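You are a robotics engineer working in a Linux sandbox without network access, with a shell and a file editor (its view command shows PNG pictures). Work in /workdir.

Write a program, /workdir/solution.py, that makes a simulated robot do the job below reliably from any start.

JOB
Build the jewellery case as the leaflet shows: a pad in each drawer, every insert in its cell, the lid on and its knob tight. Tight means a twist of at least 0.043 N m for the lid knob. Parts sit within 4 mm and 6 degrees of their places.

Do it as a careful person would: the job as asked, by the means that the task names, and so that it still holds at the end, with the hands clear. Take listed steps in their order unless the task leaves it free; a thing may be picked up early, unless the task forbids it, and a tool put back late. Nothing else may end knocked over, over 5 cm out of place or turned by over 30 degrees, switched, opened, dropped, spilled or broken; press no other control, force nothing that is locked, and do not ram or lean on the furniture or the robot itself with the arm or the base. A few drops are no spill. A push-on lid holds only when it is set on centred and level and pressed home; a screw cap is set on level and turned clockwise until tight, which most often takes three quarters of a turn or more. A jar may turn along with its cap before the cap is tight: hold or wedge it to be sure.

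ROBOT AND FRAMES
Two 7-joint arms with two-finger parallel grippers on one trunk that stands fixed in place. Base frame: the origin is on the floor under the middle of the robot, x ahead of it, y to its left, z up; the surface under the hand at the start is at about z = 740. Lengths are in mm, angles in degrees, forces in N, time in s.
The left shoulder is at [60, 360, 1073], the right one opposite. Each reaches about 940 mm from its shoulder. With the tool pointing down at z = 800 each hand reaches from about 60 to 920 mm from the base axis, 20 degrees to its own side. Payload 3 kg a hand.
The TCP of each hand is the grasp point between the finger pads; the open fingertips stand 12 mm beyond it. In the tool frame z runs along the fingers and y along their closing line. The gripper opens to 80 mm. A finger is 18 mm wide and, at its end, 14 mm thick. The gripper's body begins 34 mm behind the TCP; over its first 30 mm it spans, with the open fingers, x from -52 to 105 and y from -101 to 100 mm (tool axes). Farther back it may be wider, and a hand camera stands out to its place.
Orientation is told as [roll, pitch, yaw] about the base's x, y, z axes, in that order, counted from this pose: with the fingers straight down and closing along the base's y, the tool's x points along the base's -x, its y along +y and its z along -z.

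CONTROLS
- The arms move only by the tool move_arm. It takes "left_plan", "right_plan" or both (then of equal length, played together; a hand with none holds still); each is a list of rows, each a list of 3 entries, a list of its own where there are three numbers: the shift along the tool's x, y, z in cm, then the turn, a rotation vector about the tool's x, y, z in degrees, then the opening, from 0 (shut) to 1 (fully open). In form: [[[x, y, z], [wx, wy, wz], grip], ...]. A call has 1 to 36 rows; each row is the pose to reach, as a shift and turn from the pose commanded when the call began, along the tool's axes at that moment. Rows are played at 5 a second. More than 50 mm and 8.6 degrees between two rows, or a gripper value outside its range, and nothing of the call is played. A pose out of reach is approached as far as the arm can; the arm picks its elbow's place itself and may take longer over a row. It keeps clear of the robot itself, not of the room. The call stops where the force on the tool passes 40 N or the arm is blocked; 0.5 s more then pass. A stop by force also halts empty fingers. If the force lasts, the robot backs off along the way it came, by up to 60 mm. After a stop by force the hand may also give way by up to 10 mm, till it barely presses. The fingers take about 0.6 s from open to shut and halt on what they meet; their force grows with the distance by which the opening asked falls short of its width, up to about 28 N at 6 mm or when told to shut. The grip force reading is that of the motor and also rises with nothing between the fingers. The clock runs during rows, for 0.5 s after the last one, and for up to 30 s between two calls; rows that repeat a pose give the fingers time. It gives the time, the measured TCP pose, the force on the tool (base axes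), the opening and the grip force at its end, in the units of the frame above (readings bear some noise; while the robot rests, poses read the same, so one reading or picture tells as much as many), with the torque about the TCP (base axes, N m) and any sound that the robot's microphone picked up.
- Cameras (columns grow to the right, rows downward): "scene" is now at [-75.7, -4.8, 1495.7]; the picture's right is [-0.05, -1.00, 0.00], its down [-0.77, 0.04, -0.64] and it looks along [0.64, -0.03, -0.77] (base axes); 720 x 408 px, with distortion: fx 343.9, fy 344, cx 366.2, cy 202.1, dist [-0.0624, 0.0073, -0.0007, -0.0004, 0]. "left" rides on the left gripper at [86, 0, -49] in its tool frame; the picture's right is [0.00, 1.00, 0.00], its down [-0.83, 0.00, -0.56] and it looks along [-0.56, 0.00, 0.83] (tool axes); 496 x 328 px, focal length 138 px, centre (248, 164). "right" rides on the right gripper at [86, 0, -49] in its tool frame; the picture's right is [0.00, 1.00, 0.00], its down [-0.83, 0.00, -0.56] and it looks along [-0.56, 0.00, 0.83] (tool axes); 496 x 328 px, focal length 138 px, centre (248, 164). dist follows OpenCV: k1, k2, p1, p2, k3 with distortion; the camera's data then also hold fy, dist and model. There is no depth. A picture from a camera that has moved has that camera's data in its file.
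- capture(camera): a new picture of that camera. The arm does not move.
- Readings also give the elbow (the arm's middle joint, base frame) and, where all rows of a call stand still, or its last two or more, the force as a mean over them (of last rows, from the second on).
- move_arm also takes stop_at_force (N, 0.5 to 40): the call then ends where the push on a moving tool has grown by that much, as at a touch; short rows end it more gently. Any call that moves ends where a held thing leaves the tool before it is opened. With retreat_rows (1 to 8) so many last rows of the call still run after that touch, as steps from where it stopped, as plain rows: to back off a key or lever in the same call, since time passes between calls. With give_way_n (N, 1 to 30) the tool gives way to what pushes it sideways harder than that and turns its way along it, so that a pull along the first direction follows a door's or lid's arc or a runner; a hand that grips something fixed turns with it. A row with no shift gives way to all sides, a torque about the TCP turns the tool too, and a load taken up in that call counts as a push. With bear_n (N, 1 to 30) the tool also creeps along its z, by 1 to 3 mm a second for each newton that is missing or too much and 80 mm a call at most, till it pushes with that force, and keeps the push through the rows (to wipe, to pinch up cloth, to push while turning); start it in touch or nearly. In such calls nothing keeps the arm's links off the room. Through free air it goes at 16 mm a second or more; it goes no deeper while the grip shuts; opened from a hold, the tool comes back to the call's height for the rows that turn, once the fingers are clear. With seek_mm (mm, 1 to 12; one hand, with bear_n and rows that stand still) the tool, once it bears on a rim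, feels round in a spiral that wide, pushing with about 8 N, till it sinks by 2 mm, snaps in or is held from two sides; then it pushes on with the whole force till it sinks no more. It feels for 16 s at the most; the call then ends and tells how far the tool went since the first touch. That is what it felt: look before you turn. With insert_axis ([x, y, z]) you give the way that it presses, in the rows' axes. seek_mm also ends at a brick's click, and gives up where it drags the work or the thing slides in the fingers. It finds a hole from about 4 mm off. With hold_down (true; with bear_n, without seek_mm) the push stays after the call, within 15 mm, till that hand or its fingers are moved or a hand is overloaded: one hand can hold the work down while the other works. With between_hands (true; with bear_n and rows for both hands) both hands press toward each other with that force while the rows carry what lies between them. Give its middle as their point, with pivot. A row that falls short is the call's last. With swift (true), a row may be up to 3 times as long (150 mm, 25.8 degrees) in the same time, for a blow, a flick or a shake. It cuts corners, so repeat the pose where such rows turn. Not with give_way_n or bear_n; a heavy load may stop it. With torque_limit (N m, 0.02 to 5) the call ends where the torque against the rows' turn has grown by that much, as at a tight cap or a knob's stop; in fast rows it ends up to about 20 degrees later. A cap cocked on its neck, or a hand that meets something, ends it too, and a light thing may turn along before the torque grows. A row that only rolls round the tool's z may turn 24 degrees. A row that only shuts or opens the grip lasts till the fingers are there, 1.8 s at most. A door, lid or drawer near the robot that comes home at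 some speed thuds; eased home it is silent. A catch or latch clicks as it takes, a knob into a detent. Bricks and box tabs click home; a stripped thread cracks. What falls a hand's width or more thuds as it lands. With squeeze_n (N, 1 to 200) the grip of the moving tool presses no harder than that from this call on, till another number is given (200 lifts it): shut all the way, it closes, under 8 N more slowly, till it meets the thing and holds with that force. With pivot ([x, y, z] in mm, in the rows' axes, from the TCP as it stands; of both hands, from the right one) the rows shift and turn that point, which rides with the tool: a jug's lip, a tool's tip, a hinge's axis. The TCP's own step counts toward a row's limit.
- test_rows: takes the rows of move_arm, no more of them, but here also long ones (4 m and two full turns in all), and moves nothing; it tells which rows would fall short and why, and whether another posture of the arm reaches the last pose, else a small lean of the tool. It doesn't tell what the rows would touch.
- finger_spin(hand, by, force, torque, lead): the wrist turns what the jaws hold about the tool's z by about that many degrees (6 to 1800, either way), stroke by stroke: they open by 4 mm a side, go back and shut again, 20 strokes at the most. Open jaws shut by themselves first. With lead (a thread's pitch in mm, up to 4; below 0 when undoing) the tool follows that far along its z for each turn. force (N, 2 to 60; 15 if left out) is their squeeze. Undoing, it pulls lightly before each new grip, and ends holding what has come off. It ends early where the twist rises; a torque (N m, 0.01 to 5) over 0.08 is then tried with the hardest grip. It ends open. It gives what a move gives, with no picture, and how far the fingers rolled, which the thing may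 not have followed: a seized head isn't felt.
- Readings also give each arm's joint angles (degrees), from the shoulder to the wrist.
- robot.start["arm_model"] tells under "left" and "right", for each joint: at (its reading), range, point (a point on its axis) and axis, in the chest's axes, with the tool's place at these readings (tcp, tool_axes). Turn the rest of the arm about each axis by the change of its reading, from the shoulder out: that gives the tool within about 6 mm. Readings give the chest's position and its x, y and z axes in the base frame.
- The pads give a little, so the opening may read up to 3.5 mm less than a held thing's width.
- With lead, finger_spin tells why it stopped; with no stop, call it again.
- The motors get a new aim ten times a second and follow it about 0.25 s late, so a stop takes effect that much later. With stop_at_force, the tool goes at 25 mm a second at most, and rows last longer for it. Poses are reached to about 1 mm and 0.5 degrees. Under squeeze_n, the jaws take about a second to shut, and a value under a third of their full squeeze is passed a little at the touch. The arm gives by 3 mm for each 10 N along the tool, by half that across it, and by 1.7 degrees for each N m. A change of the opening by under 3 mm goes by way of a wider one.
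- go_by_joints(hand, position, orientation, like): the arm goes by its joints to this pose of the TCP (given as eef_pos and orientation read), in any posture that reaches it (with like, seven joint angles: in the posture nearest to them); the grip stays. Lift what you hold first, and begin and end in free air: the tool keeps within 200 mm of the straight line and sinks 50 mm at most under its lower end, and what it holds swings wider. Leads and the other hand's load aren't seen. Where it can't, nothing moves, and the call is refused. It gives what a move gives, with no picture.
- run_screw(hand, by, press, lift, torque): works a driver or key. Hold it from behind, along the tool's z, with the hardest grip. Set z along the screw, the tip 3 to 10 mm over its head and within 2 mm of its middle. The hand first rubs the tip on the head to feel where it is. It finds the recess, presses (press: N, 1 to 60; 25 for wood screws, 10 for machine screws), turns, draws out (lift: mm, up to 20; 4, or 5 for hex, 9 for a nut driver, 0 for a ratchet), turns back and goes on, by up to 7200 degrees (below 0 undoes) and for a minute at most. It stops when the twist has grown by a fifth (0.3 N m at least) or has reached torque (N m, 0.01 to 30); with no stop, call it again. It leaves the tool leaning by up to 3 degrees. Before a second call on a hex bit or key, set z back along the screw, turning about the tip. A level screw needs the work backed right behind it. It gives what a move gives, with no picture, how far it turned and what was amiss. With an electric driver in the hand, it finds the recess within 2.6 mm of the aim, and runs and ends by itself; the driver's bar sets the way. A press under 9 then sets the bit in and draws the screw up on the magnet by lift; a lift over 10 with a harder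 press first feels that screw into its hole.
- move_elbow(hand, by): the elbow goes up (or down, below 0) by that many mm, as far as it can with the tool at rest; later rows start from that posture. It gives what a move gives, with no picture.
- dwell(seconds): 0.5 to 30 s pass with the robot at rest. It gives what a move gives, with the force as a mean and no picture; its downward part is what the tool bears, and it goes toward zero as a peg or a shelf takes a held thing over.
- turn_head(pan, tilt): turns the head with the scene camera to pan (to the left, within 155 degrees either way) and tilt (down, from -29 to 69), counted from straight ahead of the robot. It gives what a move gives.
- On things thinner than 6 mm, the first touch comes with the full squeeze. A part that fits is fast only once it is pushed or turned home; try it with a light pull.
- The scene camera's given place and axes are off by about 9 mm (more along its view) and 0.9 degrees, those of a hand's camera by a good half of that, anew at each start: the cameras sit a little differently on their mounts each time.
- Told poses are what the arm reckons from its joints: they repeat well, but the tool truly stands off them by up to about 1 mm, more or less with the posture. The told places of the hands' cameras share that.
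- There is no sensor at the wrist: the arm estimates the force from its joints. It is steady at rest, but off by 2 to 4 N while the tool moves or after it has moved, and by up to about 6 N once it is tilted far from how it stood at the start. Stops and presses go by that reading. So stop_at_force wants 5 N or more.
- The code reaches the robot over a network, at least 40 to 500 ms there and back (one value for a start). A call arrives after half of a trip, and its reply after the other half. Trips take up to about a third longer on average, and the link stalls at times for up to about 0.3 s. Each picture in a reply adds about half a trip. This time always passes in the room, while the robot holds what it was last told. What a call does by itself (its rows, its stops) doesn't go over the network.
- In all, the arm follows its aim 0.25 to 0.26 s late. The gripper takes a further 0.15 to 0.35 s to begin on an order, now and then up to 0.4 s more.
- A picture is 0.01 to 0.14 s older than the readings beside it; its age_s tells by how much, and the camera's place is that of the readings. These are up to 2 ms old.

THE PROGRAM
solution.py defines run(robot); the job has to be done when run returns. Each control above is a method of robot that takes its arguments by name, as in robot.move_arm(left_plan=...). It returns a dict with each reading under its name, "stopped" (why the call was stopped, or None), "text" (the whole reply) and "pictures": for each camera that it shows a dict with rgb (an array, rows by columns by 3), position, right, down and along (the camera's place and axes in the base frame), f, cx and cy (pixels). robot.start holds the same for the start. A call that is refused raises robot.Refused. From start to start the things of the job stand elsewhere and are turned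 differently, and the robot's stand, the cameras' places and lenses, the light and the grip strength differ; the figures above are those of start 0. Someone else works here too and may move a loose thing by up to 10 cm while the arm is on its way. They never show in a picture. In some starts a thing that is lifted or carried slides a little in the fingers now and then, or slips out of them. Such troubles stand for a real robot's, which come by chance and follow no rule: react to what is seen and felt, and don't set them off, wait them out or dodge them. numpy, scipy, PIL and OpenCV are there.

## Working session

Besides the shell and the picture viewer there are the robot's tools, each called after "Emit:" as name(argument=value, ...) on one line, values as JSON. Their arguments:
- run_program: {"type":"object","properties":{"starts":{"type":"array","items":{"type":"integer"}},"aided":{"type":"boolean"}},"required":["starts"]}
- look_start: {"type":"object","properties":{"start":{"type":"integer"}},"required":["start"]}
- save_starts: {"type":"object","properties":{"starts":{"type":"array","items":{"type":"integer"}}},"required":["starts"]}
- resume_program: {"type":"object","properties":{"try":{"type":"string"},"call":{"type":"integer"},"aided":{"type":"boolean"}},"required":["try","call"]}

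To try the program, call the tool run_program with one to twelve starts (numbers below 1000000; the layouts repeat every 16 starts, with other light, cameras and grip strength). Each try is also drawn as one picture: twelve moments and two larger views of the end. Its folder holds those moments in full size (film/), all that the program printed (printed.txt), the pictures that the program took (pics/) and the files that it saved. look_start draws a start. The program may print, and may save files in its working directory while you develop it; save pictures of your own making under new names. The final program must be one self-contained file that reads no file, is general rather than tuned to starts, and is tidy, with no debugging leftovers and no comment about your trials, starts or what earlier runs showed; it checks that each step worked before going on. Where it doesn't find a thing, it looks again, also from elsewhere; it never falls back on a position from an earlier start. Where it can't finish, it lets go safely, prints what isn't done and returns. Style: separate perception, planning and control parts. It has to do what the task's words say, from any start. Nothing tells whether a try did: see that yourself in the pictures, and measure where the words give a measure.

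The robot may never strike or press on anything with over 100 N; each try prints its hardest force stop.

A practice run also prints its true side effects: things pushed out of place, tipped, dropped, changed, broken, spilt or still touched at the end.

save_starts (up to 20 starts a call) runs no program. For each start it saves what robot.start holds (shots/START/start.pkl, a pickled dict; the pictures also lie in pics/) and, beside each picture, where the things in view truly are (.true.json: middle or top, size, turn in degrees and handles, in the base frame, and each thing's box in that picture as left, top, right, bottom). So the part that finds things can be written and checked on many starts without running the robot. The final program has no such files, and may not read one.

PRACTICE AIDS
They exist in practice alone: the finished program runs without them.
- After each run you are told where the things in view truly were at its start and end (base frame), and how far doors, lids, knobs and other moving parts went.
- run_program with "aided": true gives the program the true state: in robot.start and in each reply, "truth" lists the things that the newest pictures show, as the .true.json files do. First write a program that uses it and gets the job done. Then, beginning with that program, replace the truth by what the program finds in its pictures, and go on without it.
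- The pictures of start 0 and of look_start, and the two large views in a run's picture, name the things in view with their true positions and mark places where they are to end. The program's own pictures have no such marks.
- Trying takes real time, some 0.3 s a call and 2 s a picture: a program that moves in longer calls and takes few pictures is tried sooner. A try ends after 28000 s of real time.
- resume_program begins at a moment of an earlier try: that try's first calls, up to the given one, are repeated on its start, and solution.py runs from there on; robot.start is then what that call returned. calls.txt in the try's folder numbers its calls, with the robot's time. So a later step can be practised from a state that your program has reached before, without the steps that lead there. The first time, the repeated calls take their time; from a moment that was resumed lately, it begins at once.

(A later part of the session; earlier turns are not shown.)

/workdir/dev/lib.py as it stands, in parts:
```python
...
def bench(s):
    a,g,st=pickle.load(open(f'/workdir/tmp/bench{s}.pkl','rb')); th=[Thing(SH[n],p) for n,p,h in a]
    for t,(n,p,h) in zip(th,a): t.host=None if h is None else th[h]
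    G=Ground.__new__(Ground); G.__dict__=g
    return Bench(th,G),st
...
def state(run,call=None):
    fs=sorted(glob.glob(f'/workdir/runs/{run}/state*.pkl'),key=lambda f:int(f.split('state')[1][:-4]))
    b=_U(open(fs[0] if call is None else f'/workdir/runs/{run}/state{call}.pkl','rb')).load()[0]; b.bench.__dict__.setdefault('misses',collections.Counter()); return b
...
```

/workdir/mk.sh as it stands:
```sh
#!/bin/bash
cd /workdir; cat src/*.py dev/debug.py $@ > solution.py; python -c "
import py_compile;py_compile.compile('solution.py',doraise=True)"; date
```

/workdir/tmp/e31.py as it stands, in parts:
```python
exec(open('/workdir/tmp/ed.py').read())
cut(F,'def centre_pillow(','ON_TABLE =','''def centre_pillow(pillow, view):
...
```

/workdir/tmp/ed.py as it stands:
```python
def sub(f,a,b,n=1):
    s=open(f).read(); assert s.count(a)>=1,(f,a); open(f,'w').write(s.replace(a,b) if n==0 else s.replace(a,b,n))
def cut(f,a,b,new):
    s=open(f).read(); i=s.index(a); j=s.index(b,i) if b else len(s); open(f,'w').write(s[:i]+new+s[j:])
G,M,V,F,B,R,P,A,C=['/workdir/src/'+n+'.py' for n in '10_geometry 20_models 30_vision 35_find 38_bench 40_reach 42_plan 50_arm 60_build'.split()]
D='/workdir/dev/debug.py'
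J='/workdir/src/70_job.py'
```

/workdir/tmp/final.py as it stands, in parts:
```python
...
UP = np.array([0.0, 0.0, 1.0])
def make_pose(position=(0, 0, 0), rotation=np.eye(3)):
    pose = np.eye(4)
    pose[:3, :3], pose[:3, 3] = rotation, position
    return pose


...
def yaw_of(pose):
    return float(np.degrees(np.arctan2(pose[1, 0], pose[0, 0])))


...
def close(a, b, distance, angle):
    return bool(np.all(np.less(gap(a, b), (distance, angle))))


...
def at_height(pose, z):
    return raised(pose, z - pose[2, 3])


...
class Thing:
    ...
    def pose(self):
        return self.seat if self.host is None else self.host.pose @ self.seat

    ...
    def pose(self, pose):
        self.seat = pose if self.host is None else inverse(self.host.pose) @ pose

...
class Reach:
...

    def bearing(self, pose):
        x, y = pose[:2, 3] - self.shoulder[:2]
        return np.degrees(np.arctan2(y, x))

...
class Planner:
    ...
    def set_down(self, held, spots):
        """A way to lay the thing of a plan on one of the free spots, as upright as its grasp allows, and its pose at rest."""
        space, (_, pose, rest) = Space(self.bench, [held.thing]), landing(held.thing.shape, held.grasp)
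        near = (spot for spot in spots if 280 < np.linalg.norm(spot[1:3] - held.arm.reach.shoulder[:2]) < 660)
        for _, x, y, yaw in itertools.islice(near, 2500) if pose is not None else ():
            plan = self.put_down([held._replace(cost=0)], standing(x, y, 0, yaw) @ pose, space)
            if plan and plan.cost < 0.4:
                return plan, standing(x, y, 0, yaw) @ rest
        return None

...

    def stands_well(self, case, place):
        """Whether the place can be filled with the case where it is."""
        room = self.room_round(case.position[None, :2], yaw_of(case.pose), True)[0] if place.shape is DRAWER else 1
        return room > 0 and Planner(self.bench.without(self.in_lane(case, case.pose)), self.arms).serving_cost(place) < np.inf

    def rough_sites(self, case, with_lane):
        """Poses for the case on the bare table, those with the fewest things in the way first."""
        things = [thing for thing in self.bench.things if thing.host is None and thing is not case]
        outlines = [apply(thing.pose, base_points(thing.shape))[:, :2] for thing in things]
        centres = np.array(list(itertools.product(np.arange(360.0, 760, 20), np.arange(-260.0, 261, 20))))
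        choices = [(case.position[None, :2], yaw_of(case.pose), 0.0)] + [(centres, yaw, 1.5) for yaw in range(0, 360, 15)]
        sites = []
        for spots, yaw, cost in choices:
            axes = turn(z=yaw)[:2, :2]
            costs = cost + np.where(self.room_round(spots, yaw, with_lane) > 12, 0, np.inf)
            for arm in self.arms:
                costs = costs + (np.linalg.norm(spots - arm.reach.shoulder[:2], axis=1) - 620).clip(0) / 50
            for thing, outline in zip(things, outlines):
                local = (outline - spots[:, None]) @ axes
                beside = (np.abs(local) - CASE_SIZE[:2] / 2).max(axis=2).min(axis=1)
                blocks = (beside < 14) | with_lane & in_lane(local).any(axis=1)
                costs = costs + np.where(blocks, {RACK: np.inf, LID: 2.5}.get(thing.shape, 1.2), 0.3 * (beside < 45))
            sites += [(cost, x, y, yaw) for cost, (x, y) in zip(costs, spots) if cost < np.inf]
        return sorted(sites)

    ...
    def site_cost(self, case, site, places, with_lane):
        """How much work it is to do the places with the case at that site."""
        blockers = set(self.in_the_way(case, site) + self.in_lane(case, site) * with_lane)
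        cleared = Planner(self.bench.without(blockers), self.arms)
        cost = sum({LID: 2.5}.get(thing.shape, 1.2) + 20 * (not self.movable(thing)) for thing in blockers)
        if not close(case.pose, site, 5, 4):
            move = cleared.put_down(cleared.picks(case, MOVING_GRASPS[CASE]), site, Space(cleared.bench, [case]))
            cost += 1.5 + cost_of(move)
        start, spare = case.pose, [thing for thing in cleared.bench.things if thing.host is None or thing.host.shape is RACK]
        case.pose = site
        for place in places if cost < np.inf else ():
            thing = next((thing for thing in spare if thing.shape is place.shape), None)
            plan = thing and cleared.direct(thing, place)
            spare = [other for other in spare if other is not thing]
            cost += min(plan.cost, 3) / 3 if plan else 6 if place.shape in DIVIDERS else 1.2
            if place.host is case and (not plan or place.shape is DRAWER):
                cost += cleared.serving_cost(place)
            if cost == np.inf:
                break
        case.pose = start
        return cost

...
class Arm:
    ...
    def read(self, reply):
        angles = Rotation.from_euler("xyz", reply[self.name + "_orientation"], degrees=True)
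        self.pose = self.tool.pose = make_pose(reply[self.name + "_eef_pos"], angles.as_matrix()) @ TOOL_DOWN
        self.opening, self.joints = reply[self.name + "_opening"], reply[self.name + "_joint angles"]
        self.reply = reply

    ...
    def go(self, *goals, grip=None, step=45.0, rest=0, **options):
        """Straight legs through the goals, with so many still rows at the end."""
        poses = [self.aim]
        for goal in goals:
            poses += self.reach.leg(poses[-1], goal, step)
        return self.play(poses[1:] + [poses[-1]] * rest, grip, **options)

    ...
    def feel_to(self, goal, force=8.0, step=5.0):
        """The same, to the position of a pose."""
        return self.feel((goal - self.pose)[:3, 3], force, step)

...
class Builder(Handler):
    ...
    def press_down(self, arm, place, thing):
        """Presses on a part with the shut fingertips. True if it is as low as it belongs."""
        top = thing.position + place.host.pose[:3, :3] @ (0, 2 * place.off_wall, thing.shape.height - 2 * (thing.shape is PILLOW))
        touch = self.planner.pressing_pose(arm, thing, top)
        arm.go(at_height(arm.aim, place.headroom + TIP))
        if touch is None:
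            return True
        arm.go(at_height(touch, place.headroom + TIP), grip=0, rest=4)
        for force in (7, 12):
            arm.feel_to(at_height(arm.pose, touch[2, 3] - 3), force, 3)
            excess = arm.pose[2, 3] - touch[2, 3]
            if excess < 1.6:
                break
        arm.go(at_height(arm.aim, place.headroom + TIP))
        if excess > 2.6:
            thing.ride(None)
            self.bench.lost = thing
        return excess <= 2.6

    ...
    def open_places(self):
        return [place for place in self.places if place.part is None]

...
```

```bash
cd /workdir && cat src/30_vision.py
```

```text
# ====================================================================================== perception


def soft(value, low, high):
    return np.clip((value - low) / (high - low), 0, 1)


def sample(image, points):
    """Bilinear samples of an image at an (n, m, 2) array of pixel positions."""
    points = points.astype(np.float32)
    return cv2.remap(image, points[..., 0], points[..., 1], cv2.INTER_LINEAR,
                     borderMode=cv2.BORDER_REPLICATE)


def told_pose(picture):
    axes = np.array([picture["right"], picture["down"], picture["along"]], float).T
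    return make_pose(picture["position"], Rotation.from_matrix(axes).as_matrix())


class Camera:
    """A hand's camera: how it is said to sit on the tool, and how it is found to."""

    def __init__(self, picture, tool):
        self.told_mount = inverse(tool) @ told_pose(picture)
        self.mount = self.told_mount


class View:
    """A picture with its camera, balanced so that the table is neutral and of brightness one."""

    def __init__(self, picture, camera, tool, opening, bench):
        rgb = np.asarray(picture["rgb"], np.float32)[..., :3]
        self.camera, self.f = camera, float(picture["f"])
        self.centre = np.array([picture["cx"], picture["cy"]], float) - 0.5
        self.tool = make_pose(tool[:3, 3], (told_pose(picture) @ inverse(camera.told_mount))[:3, :3])
        self.hand, self.beside_hand = [Thing(hand_shape(opening), self.tool)], None
        self.carried = {thing: Thing(thing.shape, thing.pose) for thing in bench.things if thing.carried}
        self.height, self.width = rgb.shape[:2]
        self.image = (rgb / self._table_colour(rgb, bench)).astype(np.float32)
        smooth = cv2.GaussianBlur(self.image, (0, 0), 0.6)
        self.gradients = [cv2.Scharr(smooth, cv2.CV_32F, *d, scale=1 / 32) for d in ((1, 0), (0, 1))]
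        red, green, blue = np.moveaxis(smooth, 2, 0)
        self.brightness = smooth.mean(axis=2)
        redness = (red - green) / (red + green + 0.08)
        warmth = (green - blue) / (green + blue + 0.08)
        red_line = cv2.morphologyEx(redness - warmth.clip(0), cv2.MORPH_TOPHAT, np.ones((5, 5), np.uint8))
        self.colours = {
            "red": np.maximum(soft(redness, 0.10, 0.24) * soft(-warmth, -0.08, -0.02),
                              soft(red_line, 0.025, 0.065) * soft(redness - warmth.clip(0), 0.01, 0.04) * soft(self.brightness, 0.35, 0.5)),
            "wood": soft((red - blue) / (red + blue + 0.08), 0.10, 0.20) * soft(warmth, 0.02, 0.07),
            "blue": soft((blue - red) / (blue + red + 0.08), 0.18, 0.32),
            "dark": soft(-smooth.max(axis=2), -0.45, -0.28) * soft(-np.abs(redness), -0.25, -0.13)
            * soft((red - blue) / (blue + red + 0.08), -0.3, -0.15),
        }
        self.brass = self.colours["wood"] * soft(self.brightness, 0.13, 0.25)

    @property
    def pose(self):
        return self.tool @ self.camera.mount

    def _table_colour(self, rgb, bench):
        """The usual colour of the pixels that look at the bare table."""
        rows, columns = np.mgrid[0:self.height:3, 0:self.width:3].reshape(2, -1)
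        points = self.on_plane(np.c_[columns, rows], TABLE_Z)
        if bench.ground is None:
            on_table = (points[:, 0] > 420) & (points[:, 0] < 800) & (np.abs(points[:, 1]) < 380)
        else:
            on_table = bench.ground.room_at(points) > 15
        for covers in (bench.things, ()):
            bare = on_table & (self.unhidden(covers)[rows, columns] > 0.9)
            if bare.sum() > 300:
                break
        pixels = rgb[rows, columns][bare if bare.sum() > 300 else slice(None)] + 1.0
        brightness = pixels.sum(axis=1)
        return np.median(pixels[brightness > 0.7 * np.median(brightness)], axis=0)

    def project(self, points):
        local = apply(inverse(self.pose), points)
        return local[..., :2] / np.maximum(local[..., 2:], 1.0) * self.f + self.centre

    def depth(self, points):
        return apply(inverse(self.pose), points)[..., 2]

    def rays(self, pixels):
        flat = (np.asarray(pixels, float) - self.centre) / self.f
        return np.concatenate([flat, np.ones_like(flat[..., :1])], axis=-1) @ self.pose[:3, :3].T

    def on_plane(self, pixels, z):
        rays = self.rays(pixels)
        return self.pose[:3, 3] + rays * (z - self.pose[2, 3]) / np.minimum(rays[..., 2:], -1e-3)

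    def holds(self, pixels, margin=0.0):
        return ((pixels >= margin) & (pixels <= np.array([self.width, self.height]) - 1 - margin)).all(axis=-1)

    def layer(self, colour):
        """How much each pixel has that colour. A pillow has the table's hue and only stands out as lighter."""
        if colour != "pillow":
            return self.colours[colour]
        plain = 1 - np.max(list(self.colours.values()), axis=0)
        around = cv2.GaussianBlur(self.brightness * plain, (0, 0), 16) / (cv2.GaussianBlur(plain, (0, 0), 16) + 1e-3)
        neutral = soft(-np.abs(self.image[..., 2] - self.image[..., 0]) / (self.brightness + 0.05), -0.2, -0.1)
        lighter = soft(self.brightness / (around + 0.01), 0.85, 1.3)
        return (plain * neutral * (lighter - 0.33) + 0.33).astype(np.float32)

    def unhidden(self, things=()):
        """One where neither the hand, nor what it holds, nor any of the things covers the picture."""
        if self.beside_hand is None:
            rows, columns = np.mgrid[0:self.height:4, 0:self.width:4] + 1.5
            free = np.isinf(self.first_hits(np.c_[columns.ravel(), rows.ravel()], self.hand)[0])
            self.beside_hand = cv2.resize(free.reshape(rows.shape).astype(np.float32), (self.width, self.height))
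        mask = self.beside_hand.copy()
        for thing in [thing for thing in things if not thing.carried] + list(self.carried.values()):
            corners = apply(thing.pose, thing.shape.vertices)
            if self.depth(corners).min() > 5:
                outline = cv2.convexHull(np.rint(self.project(corners)).astype(np.int32))
                cv2.polylines(cv2.fillConvexPoly(mask, outline, 0), [outline], True, 0, 3)
        return mask

    def first_hits(self, pixels, things):
        """Depth and colour of the nearest modelled solid at each pixel."""
        rays = self.rays(pixels)
        nearest, colour = np.full(len(pixels), np.inf), np.full(len(pixels), "table", dtype="U6")
        for thing in things:
            to_thing = inverse(thing.pose)
            origin, local_rays = apply(to_thing, self.pose[:3, 3]), rays @ to_thing[:3, :3].T
            for solid in thing.shape.solids:
                corners = apply(thing.pose, solid.vertices)
                depth, outline = self.depth(corners), self.project(corners)
                if depth.max() < 5:
                    continue
                near = np.arange(len(pixels))
                if depth.min() > 5:
                    near = near[((pixels >= outline.min(axis=0)) & (pixels <= outline.max(axis=0))).all(axis=1)]
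                if len(near):
                    found = solid.depths(origin, local_rays[near])
                    closer = found < nearest[near]
                    nearest[near[closer]], colour[near[closer]] = found[closer], solid.colour
        return nearest, colour


class Edges:
    """Points on the visible outlines of a thing's model, and where the picture shows them."""

    def __init__(self, view, thing, others=(), spacing=3.0):
        self.view, self.thing = view, thing
        found = [self._outline(index, solid, spacing) for index, solid in enumerate(thing.shape.solids)]
        found = [part for part in found if part is not None] or [np.zeros((0, 6))]
        table = np.concatenate(found)
        pixels = view.project(apply(thing.pose, table[:, :3]))
        inside = view.holds(pixels, 4)
        table, pixels = table[inside], pixels[inside]
        scene = [thing] + view.hand + [other for other in others if other is not thing and not other.carried]
        scene += [then for other, then in view.carried.items() if other is not thing]
        steps = np.array([-0.05, 0.05, -1.8, 1.8])[:, None, None]
        depths, colours = view.first_hits((pixels + steps * table[:, 3:5]).reshape(-1, 2), scene)
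        depths, colours = depths.reshape(4, -1), colours.reshape(4, -1)
        own_depth = view.depth(apply(thing.pose, table[:, :3]))
        own_colour = np.array([solid.colour for solid in thing.shape.solids])[table[:, 5].astype(int)]
        keep = ((depths[0] > own_depth - 1.0) & (colours[0] == own_colour) & (colours[1] != own_colour)
                & (depths[1] > own_depth - 1.0) & (colours != "hand").all(axis=0)
                & (colours[2] == colours[0]) & (colours[3] == colours[1])
                & ~((colours[1] == "dark") & (thing.shape is DRAWER)))
        self.points, self.normals = table[keep, :3], table[keep, 3:5]
        self.inner, self.outer = colours[0][keep], colours[1][keep]
        self.seen, self.weights = pixels[keep], np.zeros(keep.sum())

    def _outline(self, index, solid, spacing):
        """Rows of: point in the thing's frame, outward normal in the picture, index of the solid."""
        view = self.view
        corners = apply(self.thing.pose, solid.vertices)
        depth = view.depth(corners)
        if depth.min() < 5 or solid.colour == "hand":
            return None
        flat = view.project(corners)
        first = cv2.convexHull(flat.astype(np.float32), returnPoints=False).ravel()
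        second = np.roll(first, -1)
        along = flat[second] - flat[first]
        length = np.linalg.norm(along, axis=1) + 1e-9
        ends = np.cumsum(length)
        marks = np.arange(spacing / 2, min(ends[-1], 4000), spacing)
        side = np.searchsorted(ends, marks)
        along = along / length[:, None]
        to_end = ends[side] - marks
        sharp = (along * np.roll(along, -1, axis=0)).sum(axis=1) < 0.8
        clear = ~((sharp[side] & (to_end < 1.2)) | (np.roll(sharp, 1)[side] & (length[side] - to_end < 1.2)))
        side, share = side[clear], 1 - to_end[clear] / length[side[clear]]
        a, b = first[side], second[side]
        share = share * depth[a] / (share * depth[a] + (1 - share) * depth[b])
        points = solid.vertices[a] + share[:, None] * (solid.vertices[b] - solid.vertices[a])
        return np.c_[points, along[side, 1], -along[side, 0], np.full(len(a), index)]

    def search(self, reach):
        """Looks across each outline point for the nearest edge that has the right colours."""
        view, normals = self.view, self.normals
        if not len(normals):
            return self
        pixels = view.project(apply(self.thing.pose, self.points))
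        offsets = np.arange(-np.ceil(reach) - 2, np.ceil(reach) + 2.1, 0.5)
        line = pixels[:, None] + offsets[None, :, None] * normals[:, None]
        sideways = np.c_[-normals[:, 1], normals[:, 0]][:, None]
        slope = sum(sample(view.gradients[k], line + t * sideways) * normals[:, k, None, None]
                    for k in (0, 1) for t in (-0.8, 0.8)) / 2
        strength = np.linalg.norm(slope, axis=2)
        red_side = ((self.outer == "red") * 1.0 - (self.inner == "red")) * (self.inner != "wood") * (self.outer != "wood")
        reddening = (slope[..., 0] - slope[..., 1:].mean(axis=2)) * red_side[:, None]
        strength = np.where(red_side[:, None] != 0, 3 * reddening.clip(0), strength)
        agreement = np.zeros_like(strength)
        for name, colour in view.colours.items():
            profile = sample(colour, line)
            drop = np.roll(profile, 3, axis=1) - np.roll(profile, -4, axis=1)
            rise = np.roll(profile, -3, axis=1) - np.roll(profile, 4, axis=1)
            agreement = np.maximum(agreement, np.where((self.inner == name)[:, None], drop, 0))
            agreement = np.maximum(agreement, np.where((self.outer == name)[:, None], rise, 0))
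        plain = ~np.isin(self.inner, list(view.colours)) & ~np.isin(self.outer, list(view.colours))
        agreement[plain] = np.where(self.inner[plain, None] == "pillow", 0.6 + 0.4 * (slope[plain].sum(axis=2) < 0), 0.3)
        peak = (strength >= np.roll(strength, 1, axis=1)) & (strength > np.roll(strength, -1, axis=1))
        usable = peak & (np.abs(offsets) <= reach) & view.holds(line, 1.5)
        quality = usable * soft(agreement, 0.15, 0.6) * soft(strength, 0.015, 0.12)
        best = (quality * np.exp(-0.5 * (offsets / reach) ** 2)).argmax(axis=1).clip(2, len(offsets) - 3)
        rows = np.arange(len(best))
        near = np.stack([strength[rows, best + k] for k in range(-2, 3)], axis=1)
        curve = near @ np.array([2, -1, -2, -1, 2]) / 7
        fine = np.clip(-(near @ np.arange(-2, 3) / 10) / np.minimum(curve, -1e-6), -1, 1) * 0.5
        self.seen = pixels + (offsets[best] + fine)[:, None] * normals
        self.weights = quality[rows, best]
        return self

    def residuals(self):
        """Distances in pixels from the model's outline to the edges found."""
        return ((self.seen - self.view.project(apply(self.thing.pose, self.points))) * self.normals).sum(axis=1)

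    def jacobians(self, about=np.eye(4)):
        """How the outline moves with a frame on the thing and with the camera, each in its own axes."""
        to_camera = inverse(self.view.pose) @ self.thing.pose
        local = apply(to_camera, self.points)
        rate = np.c_[self.normals, -(self.normals * local[:, :2]).sum(axis=1) / local[:, 2]]
        rate *= self.view.f / local[:, 2:]
        own = rate @ (to_camera @ about)[:3, :3]
        return (np.c_[own, np.radians(np.cross(apply(inverse(about), self.points), own))],
                -np.c_[rate, np.radians(np.cross(local, rate))])

    def robust_weights(self, scale):
        return self.weights / (1 + (self.residuals() / scale) ** 2) ** 2


def support(sets, tolerance=1.3):
    """The share of an outline that has edges close by: along the thing or across it, whichever is less."""
    close = np.concatenate([(np.abs(edges.residuals()) < tolerance) & (edges.weights > 0.1) for edges in sets])
    across = np.concatenate([np.abs(edges.jacobians()[0][:, :2]).argmax(axis=1) for edges in sets])
    if len(close) < 8:
        return 0.0
    return min((close[across == k].sum() + 6 * close.mean()) / ((across == k).sum() + 6) for k in (0, 1))


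def fit_pose(thing, views, freedom, others=(), reaches=(6, 4, 2.5, 1.5), about=np.eye(4)):
    """Moves a thing's pose till its outline lies on the edges in the views, and returns the support.

    freedom gives the spread allowed in each of the six coordinates of a frame on the thing."""
    start, prior = thing.pose @ about, 1 / np.maximum(freedom, 1e-3) ** 2
    for reach in reaches:
        sets = [Edges(view, thing, others).search(reach) for view in views]
        for scale in (reach, reach / 2, reach / 3):
            normal, pull = np.diag(prior), -prior * to_vector(inverse(start) @ thing.pose @ about)
            for edges in sets:
                rate, weights = edges.jacobians(about)[0], edges.robust_weights(scale)
                normal = normal + (rate.T * weights) @ rate
                pull = pull + (rate.T * weights) @ edges.residuals()
            thing.pose = thing.pose @ about @ from_vector(np.linalg.solve(normal, pull)) @ inverse(about)
    return support(sets)
```

```bash
cd /workdir && cat > tmp/sites.py <<'EOF'
exec(open('/workdir/dev/lib.py').read())
for s in range(89,105):
    run=glob.glob(f'runs/03[02]_start{s}')[0][5:]; b=state(run); b.bench.__dict__.setdefault('blocked',[]); t=time.time()
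    site=b.planner.site(b.case,b.open_places(),True)
    print(s%16,site[:2,3].round(),round(yaw_of(site)),round(b.planner.site_cost(b.case,site,b.open_places(),True),2),[round(np.linalg.norm(site[:2,3]-a.reach.shoulder[:2])) for a in b.arms],round(time.time()-t,1),flush=True)
EOF
python tmp/sites.py
```

```text
9 [500. -40.] 0 9.7 [595, 544] 2.6
10 [580.  20.] -150 11.28 [621, 644] 2.7
11 [ 560. -120.] -90 10.94 [693, 555] 5.0
12 [540. -40.] 180 12.69 [624, 577] 3.3
13 [540. -20.] 180 14.86 [612, 588] 3.0
14 [580. -20.] -45 13.91 [644, 621] 2.7
15 [560. -40.] 180 9.88 [640, 594] 2.7
0 [ 620. -100.] -135 8.78 [725, 617] 2.8
1 [640. 100.] 150 8.7 [635, 740] 3.1
2 [580.  40.] -90 11.98 [611, 656] 3.0
3 [560.  20.] -105 10.57 [605, 628] 3.1
4 [500.  80.] 90 13.76 [522, 622] 8.1
5 [580. -20.] 165 11.1 [644, 621] 3.3
6 [400. -80.] 180 7.02 [556, 440] 3.7
7 [560.  60.] 15 12.72 [583, 653] 3.7
8 [ 440. -100.] 180 8.1 [596, 460] 5.7
```

```bash
cd /workdir && cat > tmp/e32.py <<'EOF'
exec(open('/workdir/tmp/ed.py').read())
sub(P,'''            for arm in self.arms:
                costs = costs + (np.linalg.norm(spots - arm.reach.shoulder[:2], axis=1) - 620).clip(0) / 50
''','''            costs = costs + self.crampedness(spots) + sum((arm.reach.distance(spots) - 620).clip(0) / 50 for arm in self.arms)
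''')
sub(P,'''    def stands_well(self''','''    def crampedness(self, spots):
        """Grows where an arm has to work folded up. It is stiff then, and touches things hard."""
        return sum((520 - arm.reach.distance(spots)).clip(0) / 20 for arm in self.arms)

    def stands_well(self''')
sub(P,'''        if not close(case.pose, site, 5, 4):
            move =''','''        cost += self.crampedness(site[:2, 3])
        if not close(case.pose, site, 5, 4):
            move =''')
sub(P,'280 < np.linalg.norm(spot[1:3] - held.arm.reach.shoulder[:2]) < 660','280 < held.arm.reach.distance(spot[1:3]) < 660')
sub(R,'''    def bearing(self, pose):''','''    def distance(self, spots):
        """How far spots on the table are from the shoulder, seen from above."""
        return np.linalg.norm(np.subtract(spots, self.shoulder[:2]), axis=-1)

    def bearing(self, pose):''')
sub(J,'''        for force in (7, 12):
            arm.feel_to(at_height(arm.pose, touch[2, 3] - 3), force, 3)
            excess = arm.pose[2, 3] - touch[2, 3]
            if excess < 1.6:
                break
''','''        for force, aside in ((7, 0), (12, 0), (12, 2.5), (12, -5)):
            if aside:
                arm.go(make_pose(aside * place.host.pose[:3, 1] + 6 * UP) @ arm.aim, rest=1)
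            arm.feel_to(at_height(arm.pose, touch[2, 3] - 3), force, 2.5)
            excess = arm.pose[2, 3] - touch[2, 3]
            if excess < 1.6 or force > 7 and not 2.6 < excess < 10:
                break
''')
sub(J,'''"""Presses on a part with the shut fingertips. True if it is as low as it belongs."""''','''"""Presses on a part with the shut fingertips, also off its middle if it is wedged. True if it is as low as it belongs."""''')
EOF
python tmp/e32.py; python tmp/sites.py
```

```text
9 [500. -40.] 0 9.7 [595, 544] 2.6
10 [580.  20.] -150 11.28 [621, 644] 2.7
11 [ 560. -120.] -90 10.94 [693, 555] 5.9
12 [540. -40.] 180 12.69 [624, 577] 3.6
13 [540. -20.] 180 14.86 [612, 588] 3.5
14 [580. -20.] -45 13.91 [644, 621] 3.3
15 [560. -40.] 180 9.88 [640, 594] 3.2
0 [ 620. -100.] -135 8.78 [725, 617] 2.8
1 [640. 100.] 150 8.7 [635, 740] 2.9
2 [580.  40.] -90 11.98 [611, 656] 2.7
3 [560.  20.] -105 10.57 [605, 628] 2.9
4 [500.  80.] 90 13.76 [522, 622] 6.9
5 [580. -20.] 165 11.1 [644, 621] 3.1
6 [445. -13.] 106 7.46 [536, 519] 4.1
7 [560.  60.] 15 12.72 [583, 653] 3.4
8 [ 520. -100.] 180 9.3 [650, 528] 5.6
```

```bash
cd /workdir && ./mk.sh
```

```text
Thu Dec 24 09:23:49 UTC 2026
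```

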